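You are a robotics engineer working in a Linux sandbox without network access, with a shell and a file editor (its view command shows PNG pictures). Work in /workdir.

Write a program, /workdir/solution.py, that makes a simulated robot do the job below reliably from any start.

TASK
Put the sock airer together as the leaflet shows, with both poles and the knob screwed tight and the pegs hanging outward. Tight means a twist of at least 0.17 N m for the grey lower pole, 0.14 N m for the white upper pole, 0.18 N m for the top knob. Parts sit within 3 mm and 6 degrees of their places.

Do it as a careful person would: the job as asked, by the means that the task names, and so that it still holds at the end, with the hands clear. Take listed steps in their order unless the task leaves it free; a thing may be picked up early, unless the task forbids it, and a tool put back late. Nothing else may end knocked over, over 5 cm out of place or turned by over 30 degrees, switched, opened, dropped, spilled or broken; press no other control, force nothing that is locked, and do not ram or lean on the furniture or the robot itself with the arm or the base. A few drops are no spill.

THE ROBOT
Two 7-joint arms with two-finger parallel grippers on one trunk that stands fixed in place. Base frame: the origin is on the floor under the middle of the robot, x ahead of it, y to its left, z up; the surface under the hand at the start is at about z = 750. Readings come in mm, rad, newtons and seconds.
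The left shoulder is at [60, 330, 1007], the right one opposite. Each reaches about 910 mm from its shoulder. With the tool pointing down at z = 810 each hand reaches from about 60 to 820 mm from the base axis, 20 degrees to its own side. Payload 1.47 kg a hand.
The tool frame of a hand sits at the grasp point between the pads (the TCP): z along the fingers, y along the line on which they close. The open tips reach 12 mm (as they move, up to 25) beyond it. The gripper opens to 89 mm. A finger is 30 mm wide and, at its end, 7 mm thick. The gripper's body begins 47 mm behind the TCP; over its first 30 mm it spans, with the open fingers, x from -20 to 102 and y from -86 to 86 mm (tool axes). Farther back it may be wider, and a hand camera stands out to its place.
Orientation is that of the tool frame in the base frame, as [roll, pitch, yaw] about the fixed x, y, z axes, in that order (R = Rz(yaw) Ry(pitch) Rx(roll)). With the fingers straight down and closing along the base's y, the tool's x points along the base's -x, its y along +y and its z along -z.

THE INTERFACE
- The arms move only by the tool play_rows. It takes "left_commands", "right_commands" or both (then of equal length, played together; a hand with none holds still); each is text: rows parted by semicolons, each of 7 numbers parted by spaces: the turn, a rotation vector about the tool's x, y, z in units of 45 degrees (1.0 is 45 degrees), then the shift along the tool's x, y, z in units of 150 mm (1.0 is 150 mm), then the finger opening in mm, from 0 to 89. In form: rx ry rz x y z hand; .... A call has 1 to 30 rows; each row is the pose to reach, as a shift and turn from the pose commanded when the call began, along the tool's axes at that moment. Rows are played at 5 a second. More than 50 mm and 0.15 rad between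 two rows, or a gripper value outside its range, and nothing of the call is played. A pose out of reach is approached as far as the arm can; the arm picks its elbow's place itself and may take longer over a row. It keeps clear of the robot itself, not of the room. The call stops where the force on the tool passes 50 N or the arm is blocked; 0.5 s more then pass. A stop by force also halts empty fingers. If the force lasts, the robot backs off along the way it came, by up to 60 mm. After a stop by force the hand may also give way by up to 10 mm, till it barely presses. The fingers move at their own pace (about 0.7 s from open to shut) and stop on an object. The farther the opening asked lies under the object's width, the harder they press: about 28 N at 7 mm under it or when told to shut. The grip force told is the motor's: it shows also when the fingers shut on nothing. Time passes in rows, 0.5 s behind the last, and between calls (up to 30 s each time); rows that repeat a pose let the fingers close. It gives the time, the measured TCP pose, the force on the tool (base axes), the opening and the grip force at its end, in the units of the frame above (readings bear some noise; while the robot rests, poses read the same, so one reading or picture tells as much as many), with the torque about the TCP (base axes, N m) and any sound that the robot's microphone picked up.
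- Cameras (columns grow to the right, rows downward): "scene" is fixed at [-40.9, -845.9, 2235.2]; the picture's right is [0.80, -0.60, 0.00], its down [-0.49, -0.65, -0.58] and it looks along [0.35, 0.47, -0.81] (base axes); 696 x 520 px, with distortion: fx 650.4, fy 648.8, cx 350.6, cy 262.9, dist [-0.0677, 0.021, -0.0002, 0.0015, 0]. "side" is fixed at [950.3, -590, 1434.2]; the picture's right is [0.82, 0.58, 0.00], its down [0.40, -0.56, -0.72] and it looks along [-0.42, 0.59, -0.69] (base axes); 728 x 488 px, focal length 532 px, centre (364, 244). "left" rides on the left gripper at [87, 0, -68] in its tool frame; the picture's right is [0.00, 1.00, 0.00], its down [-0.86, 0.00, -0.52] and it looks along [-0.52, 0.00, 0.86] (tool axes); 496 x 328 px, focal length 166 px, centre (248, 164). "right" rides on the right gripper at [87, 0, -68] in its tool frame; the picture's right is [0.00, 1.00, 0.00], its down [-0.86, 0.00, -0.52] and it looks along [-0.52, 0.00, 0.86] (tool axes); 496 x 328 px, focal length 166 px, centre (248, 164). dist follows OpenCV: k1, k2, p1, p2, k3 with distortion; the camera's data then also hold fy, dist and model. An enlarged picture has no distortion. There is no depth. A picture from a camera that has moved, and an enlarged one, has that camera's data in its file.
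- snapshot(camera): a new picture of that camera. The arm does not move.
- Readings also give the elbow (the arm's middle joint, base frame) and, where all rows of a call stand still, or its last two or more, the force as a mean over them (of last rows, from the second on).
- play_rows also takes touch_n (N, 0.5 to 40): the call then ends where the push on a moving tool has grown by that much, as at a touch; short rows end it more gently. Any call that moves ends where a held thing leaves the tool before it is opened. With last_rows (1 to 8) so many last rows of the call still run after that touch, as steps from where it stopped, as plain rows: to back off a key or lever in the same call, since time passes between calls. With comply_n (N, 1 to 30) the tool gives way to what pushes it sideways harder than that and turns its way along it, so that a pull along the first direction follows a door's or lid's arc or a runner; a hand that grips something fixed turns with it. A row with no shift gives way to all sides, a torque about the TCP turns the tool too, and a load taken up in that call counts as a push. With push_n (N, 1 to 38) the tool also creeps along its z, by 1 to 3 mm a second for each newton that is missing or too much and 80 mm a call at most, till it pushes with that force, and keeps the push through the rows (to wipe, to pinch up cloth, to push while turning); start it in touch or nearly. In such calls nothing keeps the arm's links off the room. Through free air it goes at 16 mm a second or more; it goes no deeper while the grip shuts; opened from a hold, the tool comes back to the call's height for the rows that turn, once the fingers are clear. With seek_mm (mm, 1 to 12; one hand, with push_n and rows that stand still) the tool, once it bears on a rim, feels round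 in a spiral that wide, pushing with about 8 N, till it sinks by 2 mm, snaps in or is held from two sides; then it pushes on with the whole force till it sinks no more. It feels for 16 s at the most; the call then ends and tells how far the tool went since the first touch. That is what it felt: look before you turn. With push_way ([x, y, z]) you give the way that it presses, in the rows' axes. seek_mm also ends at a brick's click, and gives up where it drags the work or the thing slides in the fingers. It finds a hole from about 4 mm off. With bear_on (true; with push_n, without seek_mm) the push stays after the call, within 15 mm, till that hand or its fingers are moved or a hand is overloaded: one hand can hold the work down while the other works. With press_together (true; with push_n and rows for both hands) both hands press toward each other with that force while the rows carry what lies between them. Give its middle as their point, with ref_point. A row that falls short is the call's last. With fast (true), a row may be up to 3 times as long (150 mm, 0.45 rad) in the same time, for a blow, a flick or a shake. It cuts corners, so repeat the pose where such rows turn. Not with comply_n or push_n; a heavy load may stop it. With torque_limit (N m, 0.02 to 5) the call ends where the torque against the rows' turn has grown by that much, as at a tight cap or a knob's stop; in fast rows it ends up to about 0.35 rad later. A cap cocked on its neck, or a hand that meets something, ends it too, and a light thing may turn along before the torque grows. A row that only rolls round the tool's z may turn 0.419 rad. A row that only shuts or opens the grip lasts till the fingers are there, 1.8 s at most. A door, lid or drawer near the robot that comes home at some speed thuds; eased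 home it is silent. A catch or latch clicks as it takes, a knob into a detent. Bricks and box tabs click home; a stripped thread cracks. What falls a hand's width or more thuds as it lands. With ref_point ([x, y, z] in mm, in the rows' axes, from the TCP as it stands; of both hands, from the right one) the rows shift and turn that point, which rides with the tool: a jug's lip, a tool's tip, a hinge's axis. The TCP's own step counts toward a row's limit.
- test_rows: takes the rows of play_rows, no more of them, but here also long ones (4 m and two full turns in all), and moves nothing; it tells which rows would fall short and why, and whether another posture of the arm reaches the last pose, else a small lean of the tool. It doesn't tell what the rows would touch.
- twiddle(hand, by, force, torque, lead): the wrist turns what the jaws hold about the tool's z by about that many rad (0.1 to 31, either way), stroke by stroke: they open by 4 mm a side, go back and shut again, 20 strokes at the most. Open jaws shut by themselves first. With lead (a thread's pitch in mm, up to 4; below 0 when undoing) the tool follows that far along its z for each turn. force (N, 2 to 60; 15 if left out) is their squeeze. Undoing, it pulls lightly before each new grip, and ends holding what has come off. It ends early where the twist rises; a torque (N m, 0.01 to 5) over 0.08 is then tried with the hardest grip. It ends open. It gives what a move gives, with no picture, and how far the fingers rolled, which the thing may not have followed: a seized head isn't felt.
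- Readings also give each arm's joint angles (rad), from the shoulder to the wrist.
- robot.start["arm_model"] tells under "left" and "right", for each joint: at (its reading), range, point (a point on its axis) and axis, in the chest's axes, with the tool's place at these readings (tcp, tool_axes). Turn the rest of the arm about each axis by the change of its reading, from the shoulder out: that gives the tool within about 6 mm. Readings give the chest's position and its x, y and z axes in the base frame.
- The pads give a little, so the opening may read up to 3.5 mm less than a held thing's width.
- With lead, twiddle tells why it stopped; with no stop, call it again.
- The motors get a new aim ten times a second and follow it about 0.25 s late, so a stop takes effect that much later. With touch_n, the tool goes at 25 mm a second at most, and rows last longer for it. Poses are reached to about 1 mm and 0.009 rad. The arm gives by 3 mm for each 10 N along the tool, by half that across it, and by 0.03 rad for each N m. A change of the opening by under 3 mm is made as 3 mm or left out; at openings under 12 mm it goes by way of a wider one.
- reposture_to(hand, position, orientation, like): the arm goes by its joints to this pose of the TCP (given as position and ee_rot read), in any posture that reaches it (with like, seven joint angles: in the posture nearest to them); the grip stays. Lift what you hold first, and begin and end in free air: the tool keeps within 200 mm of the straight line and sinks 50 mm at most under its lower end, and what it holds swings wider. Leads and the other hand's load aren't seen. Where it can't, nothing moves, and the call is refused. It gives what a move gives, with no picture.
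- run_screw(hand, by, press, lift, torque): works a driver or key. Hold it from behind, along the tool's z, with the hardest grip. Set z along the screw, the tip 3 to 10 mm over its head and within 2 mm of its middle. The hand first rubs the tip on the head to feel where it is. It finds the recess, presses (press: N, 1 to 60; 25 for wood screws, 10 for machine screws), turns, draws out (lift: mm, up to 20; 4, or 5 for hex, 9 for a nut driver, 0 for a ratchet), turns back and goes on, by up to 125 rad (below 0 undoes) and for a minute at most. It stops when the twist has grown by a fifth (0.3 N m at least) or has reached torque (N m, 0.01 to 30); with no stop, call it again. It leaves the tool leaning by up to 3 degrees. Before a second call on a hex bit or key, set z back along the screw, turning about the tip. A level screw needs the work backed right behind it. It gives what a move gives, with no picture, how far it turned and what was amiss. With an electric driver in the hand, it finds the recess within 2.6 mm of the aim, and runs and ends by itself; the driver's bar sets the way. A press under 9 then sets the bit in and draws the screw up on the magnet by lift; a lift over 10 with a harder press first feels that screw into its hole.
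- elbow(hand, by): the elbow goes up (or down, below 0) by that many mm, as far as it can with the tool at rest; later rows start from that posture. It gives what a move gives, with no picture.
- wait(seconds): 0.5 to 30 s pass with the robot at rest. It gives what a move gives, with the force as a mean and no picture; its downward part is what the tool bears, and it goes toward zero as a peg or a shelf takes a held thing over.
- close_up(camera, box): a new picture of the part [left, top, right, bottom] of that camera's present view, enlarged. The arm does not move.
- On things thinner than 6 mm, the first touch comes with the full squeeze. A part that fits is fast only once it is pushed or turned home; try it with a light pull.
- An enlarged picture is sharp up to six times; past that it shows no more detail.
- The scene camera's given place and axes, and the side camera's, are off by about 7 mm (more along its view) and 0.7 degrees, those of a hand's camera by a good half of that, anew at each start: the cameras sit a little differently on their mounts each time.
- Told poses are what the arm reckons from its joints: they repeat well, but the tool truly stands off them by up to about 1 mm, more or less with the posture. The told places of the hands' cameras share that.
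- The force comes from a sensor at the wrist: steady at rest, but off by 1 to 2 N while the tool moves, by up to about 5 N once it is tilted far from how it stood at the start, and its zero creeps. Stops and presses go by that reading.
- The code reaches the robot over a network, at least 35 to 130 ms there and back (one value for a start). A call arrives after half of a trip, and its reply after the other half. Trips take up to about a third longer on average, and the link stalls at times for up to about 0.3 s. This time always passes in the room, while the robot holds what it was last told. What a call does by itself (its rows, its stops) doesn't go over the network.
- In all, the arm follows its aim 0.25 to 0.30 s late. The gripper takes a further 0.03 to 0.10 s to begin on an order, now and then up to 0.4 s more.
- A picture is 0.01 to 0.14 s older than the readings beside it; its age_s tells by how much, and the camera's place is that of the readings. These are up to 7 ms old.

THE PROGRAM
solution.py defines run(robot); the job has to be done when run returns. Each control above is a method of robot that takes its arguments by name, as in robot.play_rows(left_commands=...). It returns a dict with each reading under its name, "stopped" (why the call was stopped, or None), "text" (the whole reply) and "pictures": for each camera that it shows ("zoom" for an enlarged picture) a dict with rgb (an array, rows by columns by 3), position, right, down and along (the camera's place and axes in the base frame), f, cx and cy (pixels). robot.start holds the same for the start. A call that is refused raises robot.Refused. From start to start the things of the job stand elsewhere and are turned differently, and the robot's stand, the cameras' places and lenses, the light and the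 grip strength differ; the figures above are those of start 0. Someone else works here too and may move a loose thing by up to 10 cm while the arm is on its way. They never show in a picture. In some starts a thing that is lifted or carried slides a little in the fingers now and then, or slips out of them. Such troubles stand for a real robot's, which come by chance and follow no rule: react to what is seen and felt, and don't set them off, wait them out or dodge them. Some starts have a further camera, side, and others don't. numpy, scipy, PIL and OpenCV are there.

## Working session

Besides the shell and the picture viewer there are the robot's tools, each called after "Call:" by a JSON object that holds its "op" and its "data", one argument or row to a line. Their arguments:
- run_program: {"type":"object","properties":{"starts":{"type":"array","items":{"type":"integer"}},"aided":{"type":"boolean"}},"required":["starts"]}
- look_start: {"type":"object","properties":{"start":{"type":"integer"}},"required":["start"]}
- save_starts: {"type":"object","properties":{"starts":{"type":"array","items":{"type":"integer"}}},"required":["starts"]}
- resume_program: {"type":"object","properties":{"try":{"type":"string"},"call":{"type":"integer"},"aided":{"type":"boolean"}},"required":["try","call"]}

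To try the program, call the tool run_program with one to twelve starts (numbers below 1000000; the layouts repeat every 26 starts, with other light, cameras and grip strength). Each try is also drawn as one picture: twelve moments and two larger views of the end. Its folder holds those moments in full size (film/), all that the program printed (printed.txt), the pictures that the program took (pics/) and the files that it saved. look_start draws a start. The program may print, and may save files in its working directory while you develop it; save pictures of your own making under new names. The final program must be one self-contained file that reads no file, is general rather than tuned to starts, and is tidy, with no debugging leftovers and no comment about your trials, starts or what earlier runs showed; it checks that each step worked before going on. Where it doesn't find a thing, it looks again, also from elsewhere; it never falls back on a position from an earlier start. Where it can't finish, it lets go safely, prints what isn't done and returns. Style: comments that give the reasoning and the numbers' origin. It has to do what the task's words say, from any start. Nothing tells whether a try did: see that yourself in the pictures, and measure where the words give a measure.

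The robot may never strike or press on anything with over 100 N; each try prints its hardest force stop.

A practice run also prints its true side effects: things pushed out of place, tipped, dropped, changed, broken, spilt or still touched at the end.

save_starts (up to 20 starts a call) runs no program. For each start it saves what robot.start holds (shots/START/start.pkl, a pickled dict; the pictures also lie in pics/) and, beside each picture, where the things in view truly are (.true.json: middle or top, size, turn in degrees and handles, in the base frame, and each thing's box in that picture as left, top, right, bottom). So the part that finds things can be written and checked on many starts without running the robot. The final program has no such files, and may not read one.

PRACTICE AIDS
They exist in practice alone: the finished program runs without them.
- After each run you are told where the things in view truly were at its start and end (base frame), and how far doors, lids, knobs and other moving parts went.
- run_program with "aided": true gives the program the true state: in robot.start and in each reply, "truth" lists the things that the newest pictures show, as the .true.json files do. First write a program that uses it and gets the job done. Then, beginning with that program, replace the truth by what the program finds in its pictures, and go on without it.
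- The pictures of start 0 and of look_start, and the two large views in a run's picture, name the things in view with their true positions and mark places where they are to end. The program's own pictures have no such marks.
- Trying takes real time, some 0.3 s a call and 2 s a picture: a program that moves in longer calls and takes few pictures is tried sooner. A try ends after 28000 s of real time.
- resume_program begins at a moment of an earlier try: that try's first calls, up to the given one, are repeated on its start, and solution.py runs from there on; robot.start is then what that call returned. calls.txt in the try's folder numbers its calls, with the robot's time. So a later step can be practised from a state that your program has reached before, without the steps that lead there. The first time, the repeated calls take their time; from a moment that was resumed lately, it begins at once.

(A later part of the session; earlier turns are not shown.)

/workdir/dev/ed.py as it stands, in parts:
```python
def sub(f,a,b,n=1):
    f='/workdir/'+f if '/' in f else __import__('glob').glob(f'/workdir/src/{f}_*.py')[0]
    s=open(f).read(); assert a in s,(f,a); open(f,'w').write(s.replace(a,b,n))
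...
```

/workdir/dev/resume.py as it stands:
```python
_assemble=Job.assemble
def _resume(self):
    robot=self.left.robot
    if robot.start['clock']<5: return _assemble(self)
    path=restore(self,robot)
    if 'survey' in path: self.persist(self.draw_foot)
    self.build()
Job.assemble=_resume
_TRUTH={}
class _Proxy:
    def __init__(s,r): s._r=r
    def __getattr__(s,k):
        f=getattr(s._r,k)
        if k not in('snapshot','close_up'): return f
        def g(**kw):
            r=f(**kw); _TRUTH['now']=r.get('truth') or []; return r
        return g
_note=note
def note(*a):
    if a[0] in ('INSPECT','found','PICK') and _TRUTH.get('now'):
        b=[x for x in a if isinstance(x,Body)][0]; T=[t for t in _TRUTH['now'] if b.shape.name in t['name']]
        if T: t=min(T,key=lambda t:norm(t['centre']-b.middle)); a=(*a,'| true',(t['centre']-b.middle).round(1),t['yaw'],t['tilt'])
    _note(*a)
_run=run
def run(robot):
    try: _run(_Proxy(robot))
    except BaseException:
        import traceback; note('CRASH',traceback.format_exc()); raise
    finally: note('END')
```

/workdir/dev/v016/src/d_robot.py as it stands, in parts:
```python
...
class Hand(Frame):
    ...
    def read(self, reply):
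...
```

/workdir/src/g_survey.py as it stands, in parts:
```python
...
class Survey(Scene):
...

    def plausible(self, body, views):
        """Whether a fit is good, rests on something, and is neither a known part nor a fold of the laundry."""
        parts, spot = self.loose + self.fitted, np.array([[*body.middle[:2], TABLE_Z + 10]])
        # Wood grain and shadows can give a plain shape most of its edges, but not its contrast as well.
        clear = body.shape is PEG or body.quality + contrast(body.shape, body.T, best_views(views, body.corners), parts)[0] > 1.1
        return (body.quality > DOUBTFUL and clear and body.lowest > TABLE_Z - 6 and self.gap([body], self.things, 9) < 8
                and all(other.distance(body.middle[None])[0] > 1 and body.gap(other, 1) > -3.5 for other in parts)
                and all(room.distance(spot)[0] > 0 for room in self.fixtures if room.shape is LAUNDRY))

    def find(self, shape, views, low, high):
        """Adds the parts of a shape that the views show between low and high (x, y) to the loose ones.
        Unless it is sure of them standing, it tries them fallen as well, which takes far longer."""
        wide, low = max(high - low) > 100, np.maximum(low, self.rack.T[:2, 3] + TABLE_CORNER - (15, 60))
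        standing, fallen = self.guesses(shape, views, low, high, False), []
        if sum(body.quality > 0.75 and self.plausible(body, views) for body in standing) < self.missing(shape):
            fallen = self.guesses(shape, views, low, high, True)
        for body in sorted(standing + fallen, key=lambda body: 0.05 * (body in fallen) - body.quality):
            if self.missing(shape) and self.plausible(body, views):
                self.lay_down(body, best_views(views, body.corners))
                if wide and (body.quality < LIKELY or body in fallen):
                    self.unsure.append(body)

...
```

```bash
cd /workdir; cat src/z_job.py
```

```text
# ----------------------------------------------------------------------------------------
# The job.
# ----------------------------------------------------------------------------------------
class Step:
    """A step of the leaflet: parts of a shape go down over depth mm onto a base, to their seats
    in the airer's frame. Threaded parts stop short by their thread and are then twisted tight."""

    def __init__(self, shape, base, height, depth, radius=0.0, twist=0.0):
        self.shape, self.base, self.depth, self.twist, self.central = shape, base, depth, twist, not radius
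        self.seats = [spin @ shift(radius, 0, height) for spin in SIXTHS[:6 if radius else 1]]


# Each height is that of the parts under it.
STEPS = [Step(DISH, FOOT, 16, 18), Step(LOWER, FOOT, 20, 14, twist=0.17), Step(UPPER, LOWER, 90, 13, twist=0.14),
         Step(HUB, UPPER, 155, 58), Step(ARM, HUB, 175, 26, radius=22), Step(DISC, UPPER, 185, 28),
         Step(KNOB, UPPER, 201, 12, twist=0.18), Step(PEG, ARM, 185, 15, radius=120)]
# An arm droops over the hub's rim till the knob clamps it, and a peg leans by the play in its socket.
DROOP = {ARM: about(18 * X, turn(4 * DEG * Y)), PEG: turn(5 * DEG * Y)}
THREAD = 9.0            # mm, at most, by which a threaded part stands proud before it is turned
TWIST_MARGIN = 0.07     # N m: the wrist's torque reading is off by up to 0.03
LOW = (45, 58, 70)      # degrees off the vertical from which a camera sees under a hovering part
PASS_COST = 1.5         # what passing a part to the other hand counts, against an awkward grasp


class Job(Handling):
    def __init__(self, robot):
        super().__init__(robot)
        self.seats = {}         # where each fitted part belongs
        self.pending = None     # the part that is on the airer, but not yet seen to sit or not yet tight
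        self.last_hold = None   # the hand and the grasp with which that was put on
        self.landings = 0       # how often the present part has landed on a rim
        self.mishaps = Trouble, robot.Refused

    # -- getting ready --
    def survey(self):
        self.loose = []
        first = self.first_look()
        self.calibrate()
        self.seats[self.fitted[0]] = np.eye(4)
        views = {hand: self.overviews(hand) for hand in self.hands}
        self.fixtures[1:] = self.find_fixtures(sum(views.values(), first))
        for hand, shapes in zip(self.hands, ((DISH, HUB, DISC, KNOB, LOWER, UPPER), (ARM, PEG))):
            self.take_stock(hand, shapes, views[hand])
            if shapes := list(filter(self.missing, shapes)):
                self.take_stock(hand, shapes, self.overviews(hand, -90))
        self.fixtures = [body for body in self.fixtures if body.shape is not UNSURVEYED]
        self.look_closer()

    def site(self):
        """Where the foot is best drawn to: both hands have to reach over the whole airer, whose
        arms should not roof over the parts that are needed after them."""
        now = self.airer.T[:3, 3]
        front = self.rack.T[0, 3] + TABLE_CORNER[0] + 90      # its rim 15 mm from the table's edge
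        later = [body.middle[:2] for body in self.loose if body.shape in (DISC, KNOB, PEG)]

        def cost(spot):
            far = sum(max(0, norm(spot[:2] - hand.shoulder[:2]) - 530) for hand in self.hands)
            return far + 2 * max([0] + [210 - norm(spot[:2] - part) for part in later]) + 0.2 * norm(spot - now)

        spots = lattice((front, now[1] - 60, TABLE_Z), (max(front, now[0]), now[1] + 60, TABLE_Z), 10).reshape(-1, 3)
        for spot in sorted([now, *spots], key=cost):
            way = [Body(FOOT, pose(place)) for place in np.linspace(spot, now, 6, endpoint=False)]
            if spot is now or all(foot.gap(body, 15) > 12 for foot in way for body in self.fixtures + self.loose):
                return spot

    def draw_foot(self):
        """Slides the foot to its site. It is too heavy to lift; a pad pushes its stud, which lies
        loosely between the fingers, so that the hand may lean for reach."""
        for _ in range(3):
            foot, way = self.fitted[0], self.site() - self.airer.T[:3, 3]
            note("DRAW", way)  #DEV
            if norm(way) < 25:
                return
            hands = self.hands[::1 if foot.middle[1] > 0 else -1]
            for lean, hand, k in itertools.product((0, 0.17, 0.3), hands, (1, -1)):
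                approach = apply(turn(lean * unit(cross(foot.middle - hand.shoulder, Z))), -Z)
                T = frame_zy(apply(foot.world, (20 + 18 * lean) * Z) - tip_of(20) * approach, approach, k * way)
                access = self.access(hand, T, 12, [-HOVER * approach, way, way / 2], foot)
                if access:
                    break
            else:
                raise Trouble("the foot is out of reach")
            self.reach(hand, T @ shift(z=-HOVER), 20, access[1])
            before = foot.middle
            if self.refit_airer([hand.look(before, 85)]) and norm(foot.middle - before) < 4:
                if not hand.line(T, 4, touch_n=TOUCH):
                    hand.line(pose(way + 14 * unit(way)) @ T, 5, touch_n=25)    # 6 mm of play, and the arm gives 8
                    if hand.force @ unit(way) < -4:                             # the foot drags with about 10 N
                        self.airer.T = shift(*(hand.T - T)[:2, 3] - 6 * unit(way)[:2]) @ self.airer.T
                    hand.line(pose(-5 * unit(way)) @ hand.T)
                hand.line(hand.T @ shift(z=-HOVER), 10)
            self.find_airer()
        raise Trouble("the foot does not follow the hand")

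    # -- fetching a part --
    def free_seats(self, step):
        return [seat for seat in step.seats if not any(self.seats[body] is seat for body in self.fitted)]

    def fitting(self, hand, grasp, step, margin=0):
        """A free seat that the hand reaches with that grasp while the other can watch: the seat,
        the tool's pose there, the opening and the joints above it; or None. A grasp that is only
        planned needs a margin (mm), as the part will not sit just so in the fingers.

        The loose hub tips under two arms on one side, so they are kept in balance; else they go on
        from the left, so as not to roof over the rack. Pegs go on from the right, since those
        that are passed to the left hand find the seats on the left easiest.
        """
        options = [(seat, self.airer.T @ seat @ spin @ grasp.T)
                   for seat in self.free_seats(step) * grasp.final for spin in spins_of(step.shape)]

        def cost(option):
            outward = apply(self.airer.T, option[0][:3, 3]) - hand.shoulder
            load = sum((self.seats[body] for body in self.fitted if body.shape is ARM), option[0])[:2, 0]
            order = {PEG: outward[1] / 15, ARM: 20 * (norm(load) > 1.1) - norm(outward) / 30}.get(step.shape, 0)
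            return angle(option[1][:2, 0], outward[:2]) / 2 - 3 * option[1][:2, 2] @ unit(outward[:2]) + order

        for seat, T in sorted(options, key=cost):
            ways = [(step.depth + 30) * Z, -HOVER * T[:3, 2]]
            # Lining up may lean the tool by 3 degrees, which moves the wrist by 14 mm.
            if all(hand.chain.may_reach(pose(way) @ T, 14 + 6 * margin) for way in ways):
                if access := self.access(hand, T, grasp.width, ways, need=margin - 0.5):
                    with hand.supposed(access[1]), hand.other.supposed(hand.other.home_joints):
                        watched = step.shape is not PEG or any(
                            q is not hand.other.q for _, q in self.viewpoints(hand.other, self.mouth(step, seat), leans=LOW))
                    if watched:
                        return seat, T, *access
        return None

    def planner(self, step):
        """Gives plan(hand, grasp, passes): the next move on the way from that grasp to a seat
        with just so many passes from hand to hand, or None."""
        firm = sorted(grasps_of(step.shape), key=lambda grasp: grasp.cost + angle(grasp.T[:3, 2], -Z) * grasp.final)
        firm = [grasp for grasp in firm if grasp.cost < (0.7 if step.shape is PEG else 1.25)]

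        @functools.cache
        def plan(hand, grasp, passes):
            if not passes:
                return self.fitting(hand, grasp, step, margin=1)
            for taken in firm:
                if norm(taken.pads - grasp.pads) > 25 * (step.shape is PEG) and plan(hand.other, taken, passes - 1):
                    for spin in spins_of(step.shape)[::2]:
                        if meeting := self.meeting(hand, grasp, taken.spun(spin)):
                            return taken.spun(spin), *meeting
            return None

        return plan

    def take(self, step, plan):
        """Picks up the part of that step that is easiest to bring to a seat."""
        if not any(body.shape is step.shape for body in self.loose):
            self.search(step.shape)
        parts = sorted((body for body in self.loose if body.shape is step.shape),
                       key=lambda body: norm(body.middle - self.airer.T[:3, 3]))
        for body in parts:
            options = [(cost + PASS_COST * passes, passes, *pick) for cost, *pick in self.picks(body) for passes in range(4)]
            accesses = {}
            for _, passes, hand, grasp, T in sorted(options, key=lambda option: option[0]):
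                if passes or grasp.final:
                    if id(T) not in accesses:
                        accesses[id(T)] = self.access(hand, T, grasp.width, [-HOVER * T[:3, 2], HOVER * Z], body)
                    # For want of a plan with up to two passes, the part is taken to be set down in the open.
                    if (accesses[id(T)] and (passes == 3 or plan(hand, grasp, passes))
                            and self.route(hand, T @ shift(z=-HOVER), accesses[id(T)][1], False)):
                        return self.pick(hand, body, grasp, T, *accesses[id(T)])
            note("no grasp", body, len(accesses), sum(map(bool, accesses.values())))  #DEV
        if not any(self.drag_out(body) for body in parts if body.shape in (PEG, DISC) or abs(body.world[2, 2]) < 0.5):
            self.misses.clear()
        for body in parts:
            self.lose(body)
        raise Trouble(f"there is no getting at the {step.shape.name}")

    def fetch(self, step):
        """Gets a part of that step into a hand that can fit it; gives the hand and the fitting."""
        if not self.held:
            self.take(step, self.planner(step))
        for _ in range(4):
            hand, plan = self.left if self.left.held else self.right, self.planner(step)
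            grasp = Grasp(inv(hand.held.T), hand.width, final=hand.grasp.final)
            if fitting := self.fitting(hand, grasp, step):
                return hand, *fitting
            passing = plan(hand, grasp, 1) or plan(hand, grasp, 2)
            if not passing:
                break
            self.hand_over(hand, *passing)
        self.set_down(self.left if self.left.held else self.right)
        raise Trouble(f"the {step.shape.name} cannot be fitted as it is held")

    # -- fitting it --
    def mouth(self, step, seat):
        """The top of what a part goes down over."""
        return apply(self.airer.T @ seat, step.depth * Z)

    def base_of(self, step, seat):
        return min((body for body in self.fitted if body.shape is step.base),
                   key=lambda body: norm(body.middle - apply(self.airer.T, seat[:3, 3])))

    def place_of(self, step, seat, body):
        """Where a part belongs, going by its base as that was measured. A round part keeps its turn."""
        base = self.base_of(step, seat)
        place = base.world @ inv(self.seats[base]) @ seat
        if not step.central:
            return place
        return pose(place[:3, 3]) @ swing(body.world[:3, 2], place[:3, 2]) @ pose(R=body.world[:3, :3])

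    def line_up(self, hand, step, seat):
        """Measures the held part and its base in the same pictures, so that the errors of the
        arms' readings cancel, and gives the tool's pose with the part seated."""
        body, base = hand.held, self.base_of(step, seat)
        point, radius = self.mouth(step, seat), max(55, body.shape.radius + 10)
        but = [body, *self.fitted] * (body.shape is not PEG)        # only a post is small enough to be hidden
        views = [hand.look(point, radius) or hand.look()]
        for enough in (LIKELY, DOUBTFUL):
            views += self.look_round(hand.other, point, radius, 2, but=but, seen=views, leans=LOW)
            found = self.refit_airer(views)
            if found and self.measure(body, views) > enough:
                break
        else:
            hand.line(shift(z=HOVER) @ hand.aim, 10)
            if not found:
                self.find_airer()
            raise Trouble(f"the {body.shape.name if found else 'airer'} is not where it was")
        if base.shape is ARM:       # it has 2 degrees of play in its slot
            starts = [base.T @ turn(way) for way in (0 * Z, 0.02 * Z, -0.02 * Z, 0.02 * Y, -0.02 * Y)]
            self.measure(base, views, starts, (0.005, 0.02, 0.03, 0.5, 0.2, 0.3))
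        free = {view.station: STATION_SLACK for view in views[1:]}
        free |= {body: (0.1, 3) if views[1:] else (0.005, 0.3), self.airer: (1e-4, 1e-4, 0.02, 2, 2, 0.5),
                 base: (0.002 if step.central else 0.015, 0.3)}
        near = [other for other in self.fitted if other is base or other.distance(point[None], 99)[0] < 60]
        fit([body, *near], views, free, (2, 1.5, 1, 0.7, 0.7), self.fitted)
        note("lined up", len(views), body.quality, hand.grasp.T @ body.T, "base", base.quality, inv(self.seats[base]) @ base.T, self.airer.T[2, 3])  #DEV
        return self.place_of(step, seat, body) @ inv(body.T)

    def lift_off(self, hand, step, T, why):
        hand.line(shift(z=T[2, 3] + step.depth + 20 - hand.T[2, 3]) @ hand.T, 4, touch_n=12)
        raise Trouble(f"the {step.shape.name} {why}")

    def insert(self, hand, step, T):
        """Lowers the held part to T by feel. If it lands on a rim, it feels round for the way in; but
        rubbing would turn the wheel, so an arm or a peg is lifted, to be lined up anew."""
        def proud():
            return hand.T[2, 3] - T[2, 3] - THREAD * bool(step.twist)

        # From the third attempt on, the aim goes round by the golden angle, as far out as a part has play.
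        aside = apply(turn(2.4 * self.landings * Z), 0.9 * (self.landings > 1) * X)
        hand.trim(pose(aside + (step.depth + 3) * Z) @ T, step=3, touch_n=TOUCH)
        hand.line(shift(z=-9) @ hand.aim, 1, touch_n=3) or hand.line(shift(z=4 - step.depth) @ hand.aim, 2, touch_n=4)
        note("proud", (hand.T - T)[:3, 3], hand.force)  #DEV
        if proud() > 2.5 and step.central:
            hand.play([hand.aim] * 2, push_n=6, seek_mm=2.5, push_way=(-hand.T[2, :3]).tolist())
            note("proud after seek", (hand.T - T)[:3, 3])  #DEV
        if proud() > 2.8 or hand.width < 1.5:
            self.landings += 1
            self.lift_off(hand, step, T, "does not go down")
        # What is let go under pressure jumps.
        hand.line(shift(z=max(T[2, 3], hand.T[2, 3]) - hand.aim[2, 3]) @ hand.aim)
        if not step.central:        # held far from its mouth, it may have swung up instead of going down
            body, before = hand.held, hand.held.T
            views = [eye.look(body.middle, body.shape.radius + 15) for eye in self.hands]
            self.measure(body, list(filter(None, views)), [before])
            note("down", body.quality, body.seen, inv(before) @ body.T)  #DEV
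            if body.quality < 0.45 or not close(before, body.T, 3.5, 0.1):
                self.landings, body.T = self.landings + 1, before
                self.lift_off(hand, step, T, "has shifted in the fingers")

    def sits(self, step, body, proud):
        """Whether a part is seen in its place, at most proud mm over it. In doubt, a hand looks from more sides."""
        seat, others = self.seats[body], self.fitted
        point, radius = apply(self.place_of(step, seat, body), body.shape.middle), max(55, body.shape.radius + 15)
        hand = min(self.hands, key=lambda hand: norm(hand.T[:3, 3] - point))
        views = [view for view in (hand.look(point, radius), hand.other.look(point, radius)) if view]
        for again in (False, True):
            if again:
                views += self.look_round(hand, point, radius, 2, but=self.fitted, seen=views, leans=(45, 58))
            self.fitted = [other for other in others if other is not body]
            found = self.refit_airer(views, [body])
            self.fitted, place = others, self.place_of(step, seat, body)
            starts = [shift(z=z) @ place @ DROOP.get(body.shape, np.eye(4)) @ shake
                      for shake in shakes_of(body.shape)[:1 + 8 * (again or body.shape is HUB)] for z in (0, 5, 10, step.depth)]
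            self.measure(body, views, [inv(self.airer.T) @ T for T in starts])
            off = inv(self.place_of(step, seat, body)) @ body.world
            note("INSPECT", body, len(views), off, "z %.1f" % body.T[2, 3])  #DEV
            # No part has more than 1 mm of play: one that has missed stands aside by its stud's width.
            if (body.quality > (DOUBTFUL if again else LIKELY) and off[2, 3] < proud and norm(off[:2, 3]) < 5
                    and norm(turn_of(off)) < (6 if body.shape is PEG else 9) * DEG):
                return True
        if body.quality > DOUBTFUL:
            return False
        body.T = seat
        self.lose(body) if found else self.find_airer()
        raise Trouble(f"the {step.shape.name} is not to be seen in its place")

    def take_back(self, step, body):
        """Takes a badly seated part off again. It is eased straight first: cocked, it would lift its base along."""
        hand, grasp = self.last_hold
        T, seated = body.world @ grasp.T, self.place_of(step, self.seats[body], body) @ grasp.T
        access = self.access(hand, T, grasp.width, [-HOVER * T[:3, 2]], body, need=0)
        if not access:
            raise Trouble(f"the {body.shape.name} sits badly and is out of reach")
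        self.reach(hand, T @ shift(z=-HOVER), *access)
        self.close_on(hand, T, grasp, body)
        self.fitted.remove(body)
        hand.line(seated, 1, touch_n=4)
        self.lift_off(hand, step, seated, "does not sit in its place")

    def put_on(self, step):
        hand, seat, T, opening, q = self.fetch(step)
        body = hand.held
        note("FIT", hand.side, step.shape.name, seat[:3, 3], T)  #DEV
        self.travel(hand, shift(z=step.depth + 30) @ T, q)
        for _ in range(3):
            if hand.line(shift(z=step.depth + 9) @ T, 5, touch_n=TOUCH):
                hand.line(shift(z=8) @ hand.T)
            guess, T = T, self.line_up(hand, step, seat)
            if close(guess, T, 6, 0.1):
                break
        self.insert(hand, step, T)
        self.pending, self.seats[body], self.last_hold = body, seat, (hand, Grasp(inv(body.T), hand.width, final=True))
        self.fitted.append(body)
        self.let_go(hand, opening, self.airer)

    def tighten(self, step, body):
        """Screws a part down from straight above till the twist is reached, and sees that it is down."""
        grasp = grasps_of(step.shape)[0]
        axis = apply(body.world, grasp.pads)
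        options = [(hand, shift(*axis[:2], body.world[2, 3]) @ spin @ grasp.T)
                   for hand in sorted(self.hands, key=lambda hand: norm(hand.T[:3, 3] - axis))
                   for spin in sorted(spins_of(step.shape), key=lambda spin: -(spin @ grasp.T)[0, 0])]
        for hand, T in options:
            if access := self.access(hand, T, grasp.width, [HOVER * Z], body, need=0.5):
                break
        else:
            raise Trouble(f"the {step.shape.name} is out of reach")
        if step.shape is KNOB:      # the arms may swing round with it
            self.go_home(hand.other)
        self.reach(hand, shift(z=HOVER) @ T, *access)
        tight, stopped = False, hand.line(T, 4, touch_n=TOUCH)
        for _ in range(4):
            if not stopped:
                reply = hand.call("twiddle", hand=hand.side, by=18, force=20, torque=step.twist + TWIST_MARGIN, lead=1.25)
                tight = "rose to the torque" in reply["text"]
                stopped = reply["stopped"] or "stopped:" in reply["text"]
        self.let_go(hand, access[0])
        if not self.sits(step, body, 2.5) or not tight:
            raise Trouble(f"the {step.shape.name} is not screwed tight")
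        for part in self.fitted:        # all are clamped now
            part.T = self.seats[part]

    def fit_part(self, step):
        if self.pending not in self.fitted:
            self.put_on(step)
        body = self.pending
        if not self.sits(step, body, 3.5 + THREAD * bool(step.twist)):
            self.take_back(step, body)
        if step.twist:
            self.tighten(step, body)
        if body.shape is HUB:       # the airer's frame turns with its slots
            self.airer.T = pose(self.airer.T[:3, 3]) @ turn(heading(body.world) * Z)
        if step.central:
            body.T = self.seats[body]
        self.pending, self.landings = None, 0

    # -- the whole --
    def recover(self):
        """After trouble: sees what the hands still hold, and how, and looks for what has gone missing."""
        for hand in self.hands:
            if hand.held:
                hand.fingers(0)
                if hand.width < 1.5:
                    self.lose(hand.held)
                else:
                    self.check_held(hand)
        while self.last_seen and not self.held:
            self.look_for(*self.last_seen.pop(), 125)
            self.look_closer()

    def persist(self, action, *arguments, attempts=12):
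        for attempt in range(attempts):
            try:
                if attempt:
                    self.recover()
                return action(*arguments)
            except self.mishaps:
                note("TROUBLE", sys.exc_info()[1])  #DEV
                if attempt == attempts - 1:
                    raise

    def assemble(self):
        self.persist(self.survey)
        checkpoint(self, "survey")  #DEV
        self.persist(self.draw_foot)
        self.build()

    def build(self):
        for step in STEPS:
            while self.free_seats(step):
                checkpoint(self, step.shape.name[:4] + str(len(self.free_seats(step))))  #DEV
                self.persist(self.fit_part, step)
        # A push of 2 N on an arm's end may have undone a thread. The knob's twist passes through all three.
        checkpoint(self, "last")  #DEV
        self.pending = next(body for body in self.fitted if body.shape is KNOB)
        self.persist(self.fit_part, next(step for step in STEPS if step.shape is KNOB))
        checkpoint(self, "end")  #DEV

    def leave(self):
        """Sets down what the hands still hold, and takes them clear."""
        for hand in sorted(self.hands, key=lambda hand: not hand.held):
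            with contextlib.suppress(*self.mishaps):
                if hand.held:
                    self.set_down(hand)
                self.go_home(hand)


def run(robot):
    job = Job(robot)
    globals()["_SCENE"] = job  #DEV
    try:
        job.assemble()
        print("The airer is put together.")
    except job.mishaps as mishap:
        left = [f"{len(job.free_seats(step))} x {step.shape.name}" for step in STEPS if job.free_seats(step)]
        print(f"Not done: {mishap}. Still to fit: {', '.join(left) or 'nothing'}. The threads have not had their last check.")
    finally:
        job.leave()
```

```bash
cd /workdir; cat > /tmp/e12.py <<'EOF'
exec(open('/workdir/dev/ed.py').read())
sub('g','def plausible(self, body, views):','def plausible(self, body, views, evidence=1.1):')
sub('g','parts)[0] > 1.1','parts)[0] > evidence')
sub('g','sum(body.quality > 0.75 and self.plausible(body, views) for body in standing)','sum(self.plausible(body, views, 1.3) for body in standing)')
EOF
python /tmp/e12.py; python build.py dev/resume.py; cat dev/drops.py; cat dev/st.py; cat src/e_scene.py
```

```text
2254 lines
"""python dev/drops.py SEED N shape...: random fallen lies along the carrying way -> what take() would do"""
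import sys; _a=sys.argv[1:]
exec(open('/workdir/dev/st.py').read())
rng=np.random.default_rng(int(_a[0])); _LOG=open('/dev/null','w')
class Did(Exception): pass
def pick(hand,body,grasp,T,opening,q): raise Did('pick %s w%d c%.1f tilt%d open%d sk%.1f'%(hand.side[0],grasp.width,grasp.cost,angle(T[:3,2],-Z)/DEG,opening,min(apart(body.world@s@grasp.T,T)[1] for s in spins_of(body.shape))),hand,grasp)
def note(*a):
    if a[0]=='DRAG': raise Did('drag',a[3])
def lie(S,sh,a):
    while 1:
        L=lies_of(sh,True) if sh is not PEG else [turn(rng.uniform(0,7)*Z)@turn(k*86*DEG*X)@pose(-PEG.middle) for k in(1,-1)]
        L=[T for T in L if sh not in(ARM,LOWER,UPPER) or abs(T[2,2])<.5]; T=L[rng.integers(len(L)) if rng.random()<.6 or sh not in (HUB,KNOB) else 0]
        p=a+(S.airer.T[:2,3]-a)*rng.uniform(0,1.1)+rng.normal(0,40,2); b=Body(sh,shift(*p)@T); b.T=shift(z=750.3-b.lowest)@b.T
        for z in (0,8,19,28):
            c=Body(sh,shift(z=z)@b.T); under=np.array([[*c.middle[:2],749+z]])
            if S.gap([c],S.bodies)>0.1 and S.edge_distance(c.middle)>10 and (not z or min(o.distance(under)[0] for o in S.things)<(0 if z<25 else 25*(sh is ARM))): return c
for name in _a[2:]:
  for i in range(int(_a[1])):
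    tag=name+str(rng.integers(1,7) if name in('arm','peg') else 1); path=rng.choice(sorted(glob.glob(f'/workdir/runs/01[46]*/state_{tag}.pkl')))
    S=homed(job(path)); S.pick=pick; step=[s for s in STEPS if s.shape.name[:4]==name][0]; t=time.process_time(); out=[]
    P=[b for b in S.loose if b.shape is step.shape]
    if not P: continue
    S.loose=[b for b in S.loose if b not in P]; S.fixtures+=P[1:]; b=lie(S,step.shape,P[0].middle[:2]); rest=S.loose; d0=(b.middle.round(),'airer',(b.middle-S.airer.T[:3,3])[:2].round(),'rack',(b.middle-S.rack.T[:3,3])[:2].round(),'tilt%d'%(angle(b.T[:3,2],Z)/DEG))
    pickle.dump((path,b.T),open(f'/tmp/drop_{_a[0]}_{name}{i}.pkl','wb'))
    for k in range(4):
        S.loose=rest+[b]; plan=S.planner(step)
        try: S.take(step,plan)
        except Trouble: out.append('NONE'); break
        except Did as d:
            out.append(d.args[0])
            if out[-1]=='drag': b.T=pose(d.args[1])@b.T; out.append(str(d.args[1][:2].round()))
            else: out.append('passes%d'%min(n for n in range(4) if n==3 or plan(*d.args[1:],n))); break
    print(i,path[23:-4].replace('/state',''),*d0,*out,'%.0fs'%(time.process_time()-t),flush=True)
"""exec: gives job(path) = Job with a saved state, on the mock"""
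__name__='st'; exec(open('/workdir/dev/mock.py').read()); os.chdir('/tmp'); exec(compile(open('/workdir/src/z_job.py').read(),'/workdir/src/z_job.py','exec')); exec(open('/workdir/dev/debug.py').read()); _LOG=sys.stdout; trace=keep=lambda *a:None
def job(path):
    d=pickle.load(open(path if path[0]=='/' else '/workdir/runs/'+path,'rb')); B=[Body(SH[n],T) for n,T,q in d['fix']+d['loose']]+[Body(SH[n],d['airer']@T) for n,T,q in d['fitted']]
    M=Mock(pickle.load(open('/workdir/shots/0/start.pkl','rb')),B); S=Job(M); set_state(S,d)
    for h in S.hands: h.mount.T,h.gains,h.opening=CAMERA_MOUNT,1.,89
    return S
def homed(S):
    for h in S.hands:
        q=h.chain.posture(h.home); h.q,h.T,h.aim,h.limbs=q,h.home,h.home,h.chain.limbs(q); h.body=Body(gripper(30),h.T)
        m=h.robot.H[h.side]; m.q,m.T=q,h.home
    return S
def why(S,body,spare=10,most=12):
    for cost,hand,g,T in sorted(S.picks(body,spare),key=lambda p:p[0])[:most]:
        M=[Body(gripper(round(g.width+8)),T@shift(z=-b)) for b in (0,20,45)]+[Body(gripper(round(g.width)),shift(z=45)@T)]
        gaps={o.shape.name+('*' if o is body else ''):round(float(min(m.gap(o) for m in (M[:3] if o is body else M))),1) for o in sorted(S.bodies,key=lambda o:-min(m.gap(o) for m in M))}
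        q=hand.chain.posture(T@shift(z=-45),shift(z=45)@T,T)
        print('%.1f'%cost,hand.side[0],T[:3,3].round(),'ap',T[:3,2].round(1),'x',T[:3,0].round(1),'low %.1f'%(M[0].lowest-750),{k:v for k,v in gaps.items() if v<1.5},None if q is None else 'limb %.0f'%S.limb_gap(hand,hand.chain.solve(T,q),False))
# ----------------------------------------------------------------------------------------
# The scene: what stands where, and how the hands get about in it and look at it.
# ----------------------------------------------------------------------------------------
class Scene:
    def __init__(self, robot):
        self.left, self.right = self.hands = Hand(robot, "left"), Hand(robot, "right")
        self.left.other, self.right.other = self.right, self.left
        self.fixtures, self.loose, self.fitted = [], [], []
        self.last_seen = []                 # the shapes and places of parts that have gone missing
        self.unsure = []                    # loose parts that want a closer look
        self.misses = []                    # tool poses at which a grasp has failed
        self.random = np.random.default_rng(0)
        self.airer = Frame(np.eye(4))       # the foot's middle; it turns with the hub

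    @property
    def bodies(self):
        return self.fixtures + self.loose + self.fitted

    @property
    def things(self):
        """The bodies, less those that only stand for room to keep out of."""
        return [body for body in self.bodies if body.shape.tint]

    @property
    def held(self):
        return [hand.held for hand in self.hands if hand.held]

    def hands_for(self, point):
        """Both hands, that on the point's side of the airer first."""
        return self.hands[::1 if point[1] > self.airer.T[1, 3] else -1]

    def edge_distance(self, point):
        """How far a point lies within the table's near edges."""
        return min(point[:2] - self.rack.T[:2, 3] - TABLE_CORNER)

    def obstacles(self, hand, but=()):
        """All that a hand may meet or that may block its view, the other hand included."""
        return [body for body in (*self.bodies, hand.other.body, hand.other.held) if body and body not in but]

    # -- clearance --
    @staticmethod
    def gap(movers, obstacles, far=30.0, enough=-1.0):
        """The least distance of the movers from the table and the obstacles; the search ends under enough."""
        gap = min(far, *(mover.lowest - TABLE_Z for mover in movers))
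        for mover, body in itertools.product(movers, obstacles):
            if gap < enough:
                break
            gap = min(gap, mover.gap(body, max(gap, 1.0)))
        return gap

    def limb_gap(self, hand, q, with_other=True):
        limbs = hand.chain.limbs(q)
        large = [body for body in self.bodies if body.shape.radius > 40] + [hand.other.body] * with_other
        gaps = [limbs[:, 2] - TABLE_Z + 1e3 * (limbs[:, 0] < 200)] + [body.distance(limbs, 200) for body in large]
        if with_other:
            theirs, mine = hand.other.limbs, Body(hand.body.shape, hand.chain.forward(q)[0])
            gaps += [(norm(limbs[:, None] - theirs) - LIMB_RADII).min(1), mine.distance(theirs, 200)]
        return (np.min(gaps, 0) - LIMB_RADII).min()

    def hand_gap(self, hand, q, far, with_other=True, enough=-1.0):
        """The clearance of an arm, its hand and what that holds at these joint angles."""
        T = hand.chain.forward(q)[0]
        movers = [Body(hand.body.shape, T)] + ([Body(hand.held.shape, T @ hand.held.T)] if hand.held else [])
        gap = self.gap(movers, self.obstacles(hand) if with_other else self.bodies, far, enough)
        return gap if gap < enough else min(gap, self.limb_gap(hand, q, with_other))

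    # -- getting about --
    def route(self, hand, T, q, with_other=True, detours=0):
        """The joint angles at the ends of legs that lead to T, each straight in the joints; or None.

        At either end the hand rises no more than it must: straight up, slanting away from the
        airer, or out to its own side. In between it goes straight, by its home, or by a random detour.
        """
        ends = [(end, joints, self.hand_gap(hand, joints, 25, with_other)) for end, joints in ((hand.T, hand.q), (T, q))]
        rises = [(0, 0, 0), (30, 0, 90)] + [(up, up * slant, 0) for up in (50, 110, 180, 270) for slant in (0, 0.5)]
        vias = [hand.home_joints, *filter(hand.chain.easy, (hand.q + q) / 2 + self.random.normal(0, 0.5, (detours, 7)))]

        @functools.cache
        def stop(end, rise):
            if end is None:
                return vias[rise]
            place, joints, _ = ends[end]
            away, inward = (unit(way * (1, 1, 0)) for way in ((place - self.airer.T)[:3, 3], hand.shoulder - place[:3, 3]))
            for back in (0, 60, 140) if any(rise) else ():
                raised = pose(rise @ np.array([Z, away, hand.sign * Y]) + back * inward) @ place
                for solved in (hand.chain.solve(raised, joints), hand.chain.posture(raised)):
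                    if hand.chain.easy(solved):
                        return solved
            return None if any(rise) else joints

        @functools.cache
        def clear(a, b):
            qa, qb = stop(*a), stop(*b)
            if qa is None or qb is None:
                return False
            n = int((apart(*(hand.chain.forward(joints)[0] for joints in (qa, qb)))[0] + 150 * np.abs(qb - qa).max()) / 25) + 2
            for share in sorted(np.arange(1, n + 1) / n, key=lambda share: abs(share - 0.5)):
                joints = qa + (qb - qa) * share
                place = hand.chain.forward(joints)[0]
                # Near an end that is itself cramped, the way need only open out.
                need = min(12 if detours else 22, *(gap - 4 + 0.1 * apart(place, end)[0] for end, _, gap in ends))
                if self.hand_gap(hand, joints, 25, with_other, need) < need:
                    return False
            return True

        pairs = sorted(itertools.product(rises, repeat=2), key=lambda pair: np.sum(np.multiply(pair, (1, 2, 1.5))))
        for via, (first, last) in itertools.product([[]] + [[(None, i)] for i in range(len(vias))], pairs):
            stops = list(dict.fromkeys([(0, rises[0]), (0, first), *via, (1, last), (1, rises[0])]))
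            if all(clear(a, b) for a, b in sorted(zip(stops, stops[1:]), key=lambda leg: leg[0][0] != leg[1][0])):
                return [stop(*key) for key in stops[1:]]
        return None

    def follow(self, hand, legs):
        for joints in legs or ():
            if np.abs(joints - hand.q).max() > 0.02 and (stopped := hand.swing_to(joints)):
                raise Trouble(f"the {hand.side} hand was stopped on its way: {stopped}")
        return bool(legs)

    def travel(self, hand, T, q):
        """Takes the hand through free air to T, after sending the other one home if it is in the way."""
        def send_home(which, detours=0):
            return self.follow(which, self.route(which, which.home, which.home_joints, detours=detours))

        free = self.hand_gap(hand, q, 25) >= self.hand_gap(hand, q, 25, False) or hand.other.held
        if free and self.follow(hand, self.route(hand, T, q)):
            return
        for detours in (0, 80):
            if not send_home(hand.other, detours) and send_home(hand, detours):     # they hem each other in
                send_home(hand.other, detours)
            if self.follow(hand, self.route(hand, T, q, detours=detours)):
                return
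        note("no way", hand.T, hand.q, self.hand_gap(hand, hand.q, 25), self.limb_gap(hand, hand.q), T, q, self.hand_gap(hand, q, 25), self.limb_gap(hand, q))  #DEV
        raise Trouble(f"no clear way for the {hand.side} hand")

    def go_home(self, hand):
        self.travel(hand, hand.home, hand.home_joints)

    def visit(self, hand, T, q, need):
        """Travels to T if the hand has need mm of room there and a way to it; tells whether it did."""
        if q is None or self.hand_gap(hand, q, need + 5, False) < need or not self.route(hand, T, q, False):
            return False
        self.travel(hand, T, q)
        return True

    # -- looking --
    def viewpoints(self, hand, point, far=230, apart_from=(), but=(), leans=(12, 30, 45), spread=50):
        """Poses and joints with a clear view of point: the nearest first that are spread degrees off the eyes given."""
        choices = [hand.T] + [pose(point) @ T for more in (0, 70) for lean in leans for T in gazes(far + more, lean)]
        cameras = np.array(choices) @ hand.mount.T
        sights = cameras[:, :3, 3] - point
        crowded = sum(np.maximum(0, spread - angle(sights, eye - point) / DEG) for eye in apart_from)
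        aside = np.maximum(0, angle(-sights, cameras[:, :3, 2]) / DEG - 30) + np.maximum(0, min(leans) - angle(sights, Z) / DEG)
        distance, turned = np.transpose([apart(hand.T, T) for T in choices])
        across = np.maximum(0, 90 - hand.sign * (np.array(choices) @ (0, 0, -250, 1))[:, 1])    # of the wrist
        costs = (12 * (crowded + aside) + 2 * np.maximum(0, norm(sights) - far) + 3 * across
                 + distance / 2 + 70 * turned + 60 * (distance > 1))
        blockers = [body for body in self.obstacles(hand, but) if body.distance(point[None])[0] > 6 or body is hand.other.body]
        for i in np.argsort(costs):
            T, eye = choices[i], cameras[i, :3, 3]
            if not hand.chain.may_reach(T) or (norm(np.linspace(eye, point, 12)[:, None] - hand.other.limbs) < LIMB_RADII).any():
                continue
            if not any(body.hides(eye, point[None], 2).any() for body in (*blockers, Body(gripper(round(hand.width), False), T))):
                q = hand.chain.posture(T, swivels=[0.0]) if i else hand.q
                if not i or q is not None and self.hand_gap(hand, q, 35, enough=30) >= 30:
                    yield T, q

    def look_round(self, hand, point, radius, count, far=230, but=(), seen=(), **more):
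        """Enlarged views of a point from several sides, other than those that it has been seen from."""
        views = []
        for _ in range(count):
            for T, q in itertools.islice(self.viewpoints(hand, point, far, [v.eye for v in (*seen, *views)], but, **more), 25):
                if q is hand.q or self.route(hand, T, q):
                    self.travel(hand, T, q)
                    views += filter(None, [hand.look(point, radius)])
                    break
        return views

    def overview(self, hand, eye, lean):
        """A wide view from about that place, leaning forward by lean degrees; None if there is no getting there."""
        for more in ((0, 0, 0), (30, 0, 0), (0, 0, 40), (-40, 0, 80), (60, 0, 80), (-100, 0, 110)):
            T = gaze(np.add(eye, more), 0, np.pi, lean * DEG)
            if self.visit(hand, T, hand.chain.posture(T), 30):
                return hand.look()
        return None
```

```bash
cd /workdir; (timeout 550 python dev/drops.py 1 14 arm > /tmp/d1.txt 2>&1 & timeout 550 python dev/drops.py 2 5 grey whit hub lock knob dish > /tmp/d2.txt 2>&1; wait); cut -c1-200 /tmp/d1.txt; echo; cut -c1-200 /tmp/d2.txt
```

```text
0 115_arm3 [ 612. -225.  762.] airer [ 143. -188.] rack [36. -3.] tilt90 drag [24.  0.] drag [-230.   -0.] pick r w9 c1.8 tilt0 open24 sk0.0 passes1 4s
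1 109_arm4 [ 510. -170.  782.] airer [ 50. -67.] rack [-59.  82.] tilt90 pick r w9 c1.8 tilt11 open34 sk0.2 passes1 1s
2 114_arm4 [ 473. -138.  782.] airer [ 51. -78.] rack [-56.  92.] tilt90 pick r w9 c2.2 tilt20 open34 sk0.0 passes1 1s
3 107_arm2 [ 602. -169.  754.] airer [144. -93.] rack [ 34. 104.] tilt90 pick r w9 c2.2 tilt20 open34 sk0.0 passes1 1s
4 22_arm1 [ 715. -136.  782.] airer [ 148. -125.] rack [41. 86.] tilt90 pick r w9 c1.8 tilt0 open34 sk0.0 passes3 1s
5 107_arm6 [ 456. -148.  782.] airer [ -1. -72.] rack [-111.  125.] tilt90 pick r w9 c2.5 tilt40 open24 sk0.0 passes1 2s
6 106_arm4 [ 601. -209.  754.] airer [  94. -136.] rack [-15. 113.] tilt90 pick r w9 c1.8 tilt0 open34 sk0.0 passes1 1s
7 16_arm4 [ 555. -217.  782.] airer [ 38. -78.] rack [-71. 105.] tilt90 pick r w9 c2.2 tilt20 open34 sk0.0 passes1 1s
8 17_arm2 [ 682. -241.  782.] airer [ 162. -198.] rack [53. 23.] tilt90 pick r w9 c1.8 tilt0 open34 sk0.0 passes1 1s
9 107_arm2 [ 613. -208.  782.] airer [ 156. -133.] rack [46. 65.] tilt90 pick r w9 c1.8 tilt0 open24 sk0.0 passes1 1s
10 21_arm3 [665. -19. 754.] airer [ 148. -100.] rack [ 40. 102.] tilt90 pick l w9 c2.2 tilt22 open18 sk0.2 passes1 2s
11 14_arm4 [ 637. -264.  782.] airer [ 101. -180.] rack [63.  7.] tilt90 pick r w9 c2.2 tilt20 open34 sk0.0 passes1 1s
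12 23_arm2 [667. -26. 754.] airer [148. -70.] rack [42. 95.] tilt90 pick r w9 c2.2 tilt22 open18 sk0.2 passes3 2s
13 14_arm6 [ 660. -199.  782.] airer [ 123. -115.] rack [85. 72.] tilt90 pick r w9 c1.8 tilt0 open24 sk0.0 passes1 1s

0 21_grey1 [442. 172. 762.] airer [-74.  91.] rack [-183.  293.] tilt90 pick l w24 c1.5 tilt10 open48 sk0.0 passes1 1s
1 20_grey1 [693.  32. 762.] airer [126. 146.] rack [ 18. 303.] tilt90 pick l w24 c1.5 tilt10 open48 sk0.0 passes1 1s
2 107_grey1 [584.  23. 762.] airer [126.  99.] rack [ 16. 296.] tilt90 pick l w24 c1.5 tilt10 open48 sk0.0 passes1 1s
4 111_grey1 [648. 103. 762.] airer [130.  55.] rack [ 23. 224.] tilt90 pick l w24 c1.5 tilt10 open48 sk0.0 passes1 1s
0 112_whit1 [535. 232. 769.] airer [ 89. 202.] rack [ 92. 359.] tilt90 pick l w22 c0.5 tilt10 open46 sk0.0 passes1 0s
1 109_whit1 [642.  83. 769.] airer [182. 184.] rack [ 73. 334.] tilt90 pick l w22 c1.6 tilt10 open46 sk0.0 passes1 1s
2 106_whit1 [563.  34. 769.] airer [ 55. 106.] rack [-54. 355.] tilt90 pick l w22 c1.5 tilt10 open30 sk0.0 passes1 0s
3 114_whit1 [454.  39. 761.] airer [32. 98.] rack [-74. 268.] tilt90 pick l w22 c1.6 tilt10 open46 sk0.0 passes1 0s
4 110_whit1 [657.  83. 769.] airer [142. 133.] rack [ 33. 354.] tilt90 pick l w22 c0.5 tilt10 open46 sk0.0 passes1 0s
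0 104_hub1 [541.  98. 764.] airer [76. 92.] rack [-34. 270.] tilt179 pick l w80 c1.0 tilt0 open89 sk0.0 passes2 1s
1 114_hub1 [439.  62. 790.] airer [ 18. 122.] rack [-89. 291.] tilt90 pick l w80 c0.5 tilt50 open89 sk0.0 passes0 0s
2 110_hub1 [435.  49. 764.] airer [-80.  99.] rack [-189.  320.] tilt179 pick l w80 c1.0 tilt0 open89 sk0.0 passes2 1s
3 17_hub1 [555. 147. 798.] airer [ 35. 190.] rack [-73. 411.] tilt90 pick l w28 c1.2 tilt10 open52 sk0.0 passes1 0s
4 105_hub1 [483. 278. 772.] airer [ 11. 297.] rack [-98. 466.] tilt179 pick l w80 c1.0 tilt0 open89 sk0.0 passes2 1s
0 105_lock1 [496. 107. 758.] airer [ 24. 125.] rack [-84. 295.] tilt179 drag [84. -7.] drag [-20.  14.] drag [ 20. -14.] drag [-20.  14.] 11s
1 106_lock1 [444. 148. 758.] airer [-63. 220.] rack [-172.  469.] tilt179 pick l w68 c1.0 tilt0 open89 sk0.0 passes1 0s
2 16_lock1 [502.   3. 758.] airer [-17. 142.] rack [-125.  325.] tilt179 drag [-39.  -0.] drag [-12.  21.] pick l w68 c1.0 tilt0 open89 sk0.0 passes1 6s
3 107_lock1 [419. 222. 766.] airer [-40. 298.] rack [-149.  495.] tilt179 pick l w68 c1.0 tilt0 open89 sk0.0 passes1 0s
4 17_lock1 [547.  65. 758.] airer [ 27. 106.] rack [-81. 329.] tilt179 drag [124.   3.] drag [-20. -12.] drag [-12. -21.] drag [10. 18.] 6s
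0 113_knob1 [519. -51. 760.] airer [ 60. 110.] rack [-52. 269.] tilt179 NONE 0s
1 104_knob1 [507. 234. 768.] airer [ 41. 227.] rack [-67. 406.] tilt179 pick l w30 c1.0 tilt0 open54 sk0.0 passes1 0s
2 108_knob1 [556.  16. 765.] airer [91. 83.] rack [-18. 287.] tilt90 drag [ 10. -17.] pick l w30 c1.0 tilt10 open54 sk0.0 passes3 7s
3 110_knob1 [646. 153. 773.] airer [130. 203.] rack [ 22. 424.] tilt90 pick l w30 c1.0 tilt10 open54 sk0.0 passes3 0s
4 109_knob1 [508. 137. 773.] airer [ 47. 238.] rack [-61. 388.] tilt90 pick l w30 c1.0 tilt10 open54 sk0.0 passes3 1s
0 110_dish1 [674. 281. 767.] airer [158. 330.] rack [ 49. 552.] tilt179 NONE 0s
1 21_dish1 [556. 220. 767.] airer [ 40. 140.] rack [-69. 341.] tilt179 NONE 0s
2 15_dish1 [535. 250. 767.] airer [ 67. 216.] rack [-42. 372.] tilt179 NONE 0s
3 115_dish1 [606. 284. 767.] airer [136. 321.] rack [ 30. 505.] tilt179 NONE 0s
4 113_dish1 [704. 123. 767.] airer [244. 283.] rack [137. 443.] tilt179 NONE 0s
```

```bash
cd /workdir; ls dev/layouts; for p in "20 22" "19 24"; do for n in $p; do (timeout 280 python dev/mock.py $n > /tmp/m$n.txt 2>&1) & done; wait; done; for n in 20 22 19 24; do echo == $n; tail -3 /tmp/m$n.txt | cut -c1-250; grep -h "TROUBLE\|DRAG\|SET DOWN" /tmp/mock_$n/* 2>/dev/null | cut -c1-160 | head -12; done
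```

```text
0.pkl
1.pkl
10.pkl
11.pkl
13.pkl
14.pkl
15.pkl
16.pkl
17.pkl
18.pkl
19.pkl
20.pkl
21.pkl
22.pkl
23.pkl
24.pkl
3.pkl
4.pkl
5.pkl
6.pkl
8.pkl
== 20
MOCK HIT 1238 right rack -4.9
The airer is put together.
mock 20 done: clock 1773 calls 1346 cpu 187
[808 1077 140 p172] TROUBLE the fingers shut to 6.0 mm at the peg
[831 1105 142 p176] TROUBLE the fingers shut to 6.0 mm at the peg
[854 1133 145 p180] TROUBLE the fingers shut to 5.6 mm at the peg
[877 1161 147 p184] TROUBLE the fingers shut to 6.6 mm at the peg
[897 1185 149 p188] TROUBLE the fingers shut to 6.5 mm at the peg
[919 1212 152 p192] TROUBLE the fingers shut to 6.0 mm at the peg
[945 1245 154 p196] TROUBLE the fingers shut to 5.4 mm at the peg
[964 1269 156 p200] TROUBLE the fingers shut to 5.4 mm at the peg
[990 1301 158 p204] TROUBLE the fingers shut to 5.4 mm at the peg
[1015 1331 161 p208] TROUBLE the fingers shut to 5.6 mm at the peg
[1231 1601 178 p251] DRAG right <peg [ 814.  -432.   766.9] tilt90.2 yaw80.1 q0.83> [-103.96  -59.93   -0.  ] T([ 804.86 -413.64  801.31] [117.3 117.3  15.6]) F
[1240 1624 179 p251] TROUBLE there is no getting at the peg
== 22
The airer is put together.
mock 22 done: clock 1434 calls 1093 cpu 105
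== 19
The airer is put together.
mock 19 done: clock 1534 calls 1153 cpu 184
== 24
The airer is put together.
mock 24 done: clock 1465 calls 1104 cpu 135
```

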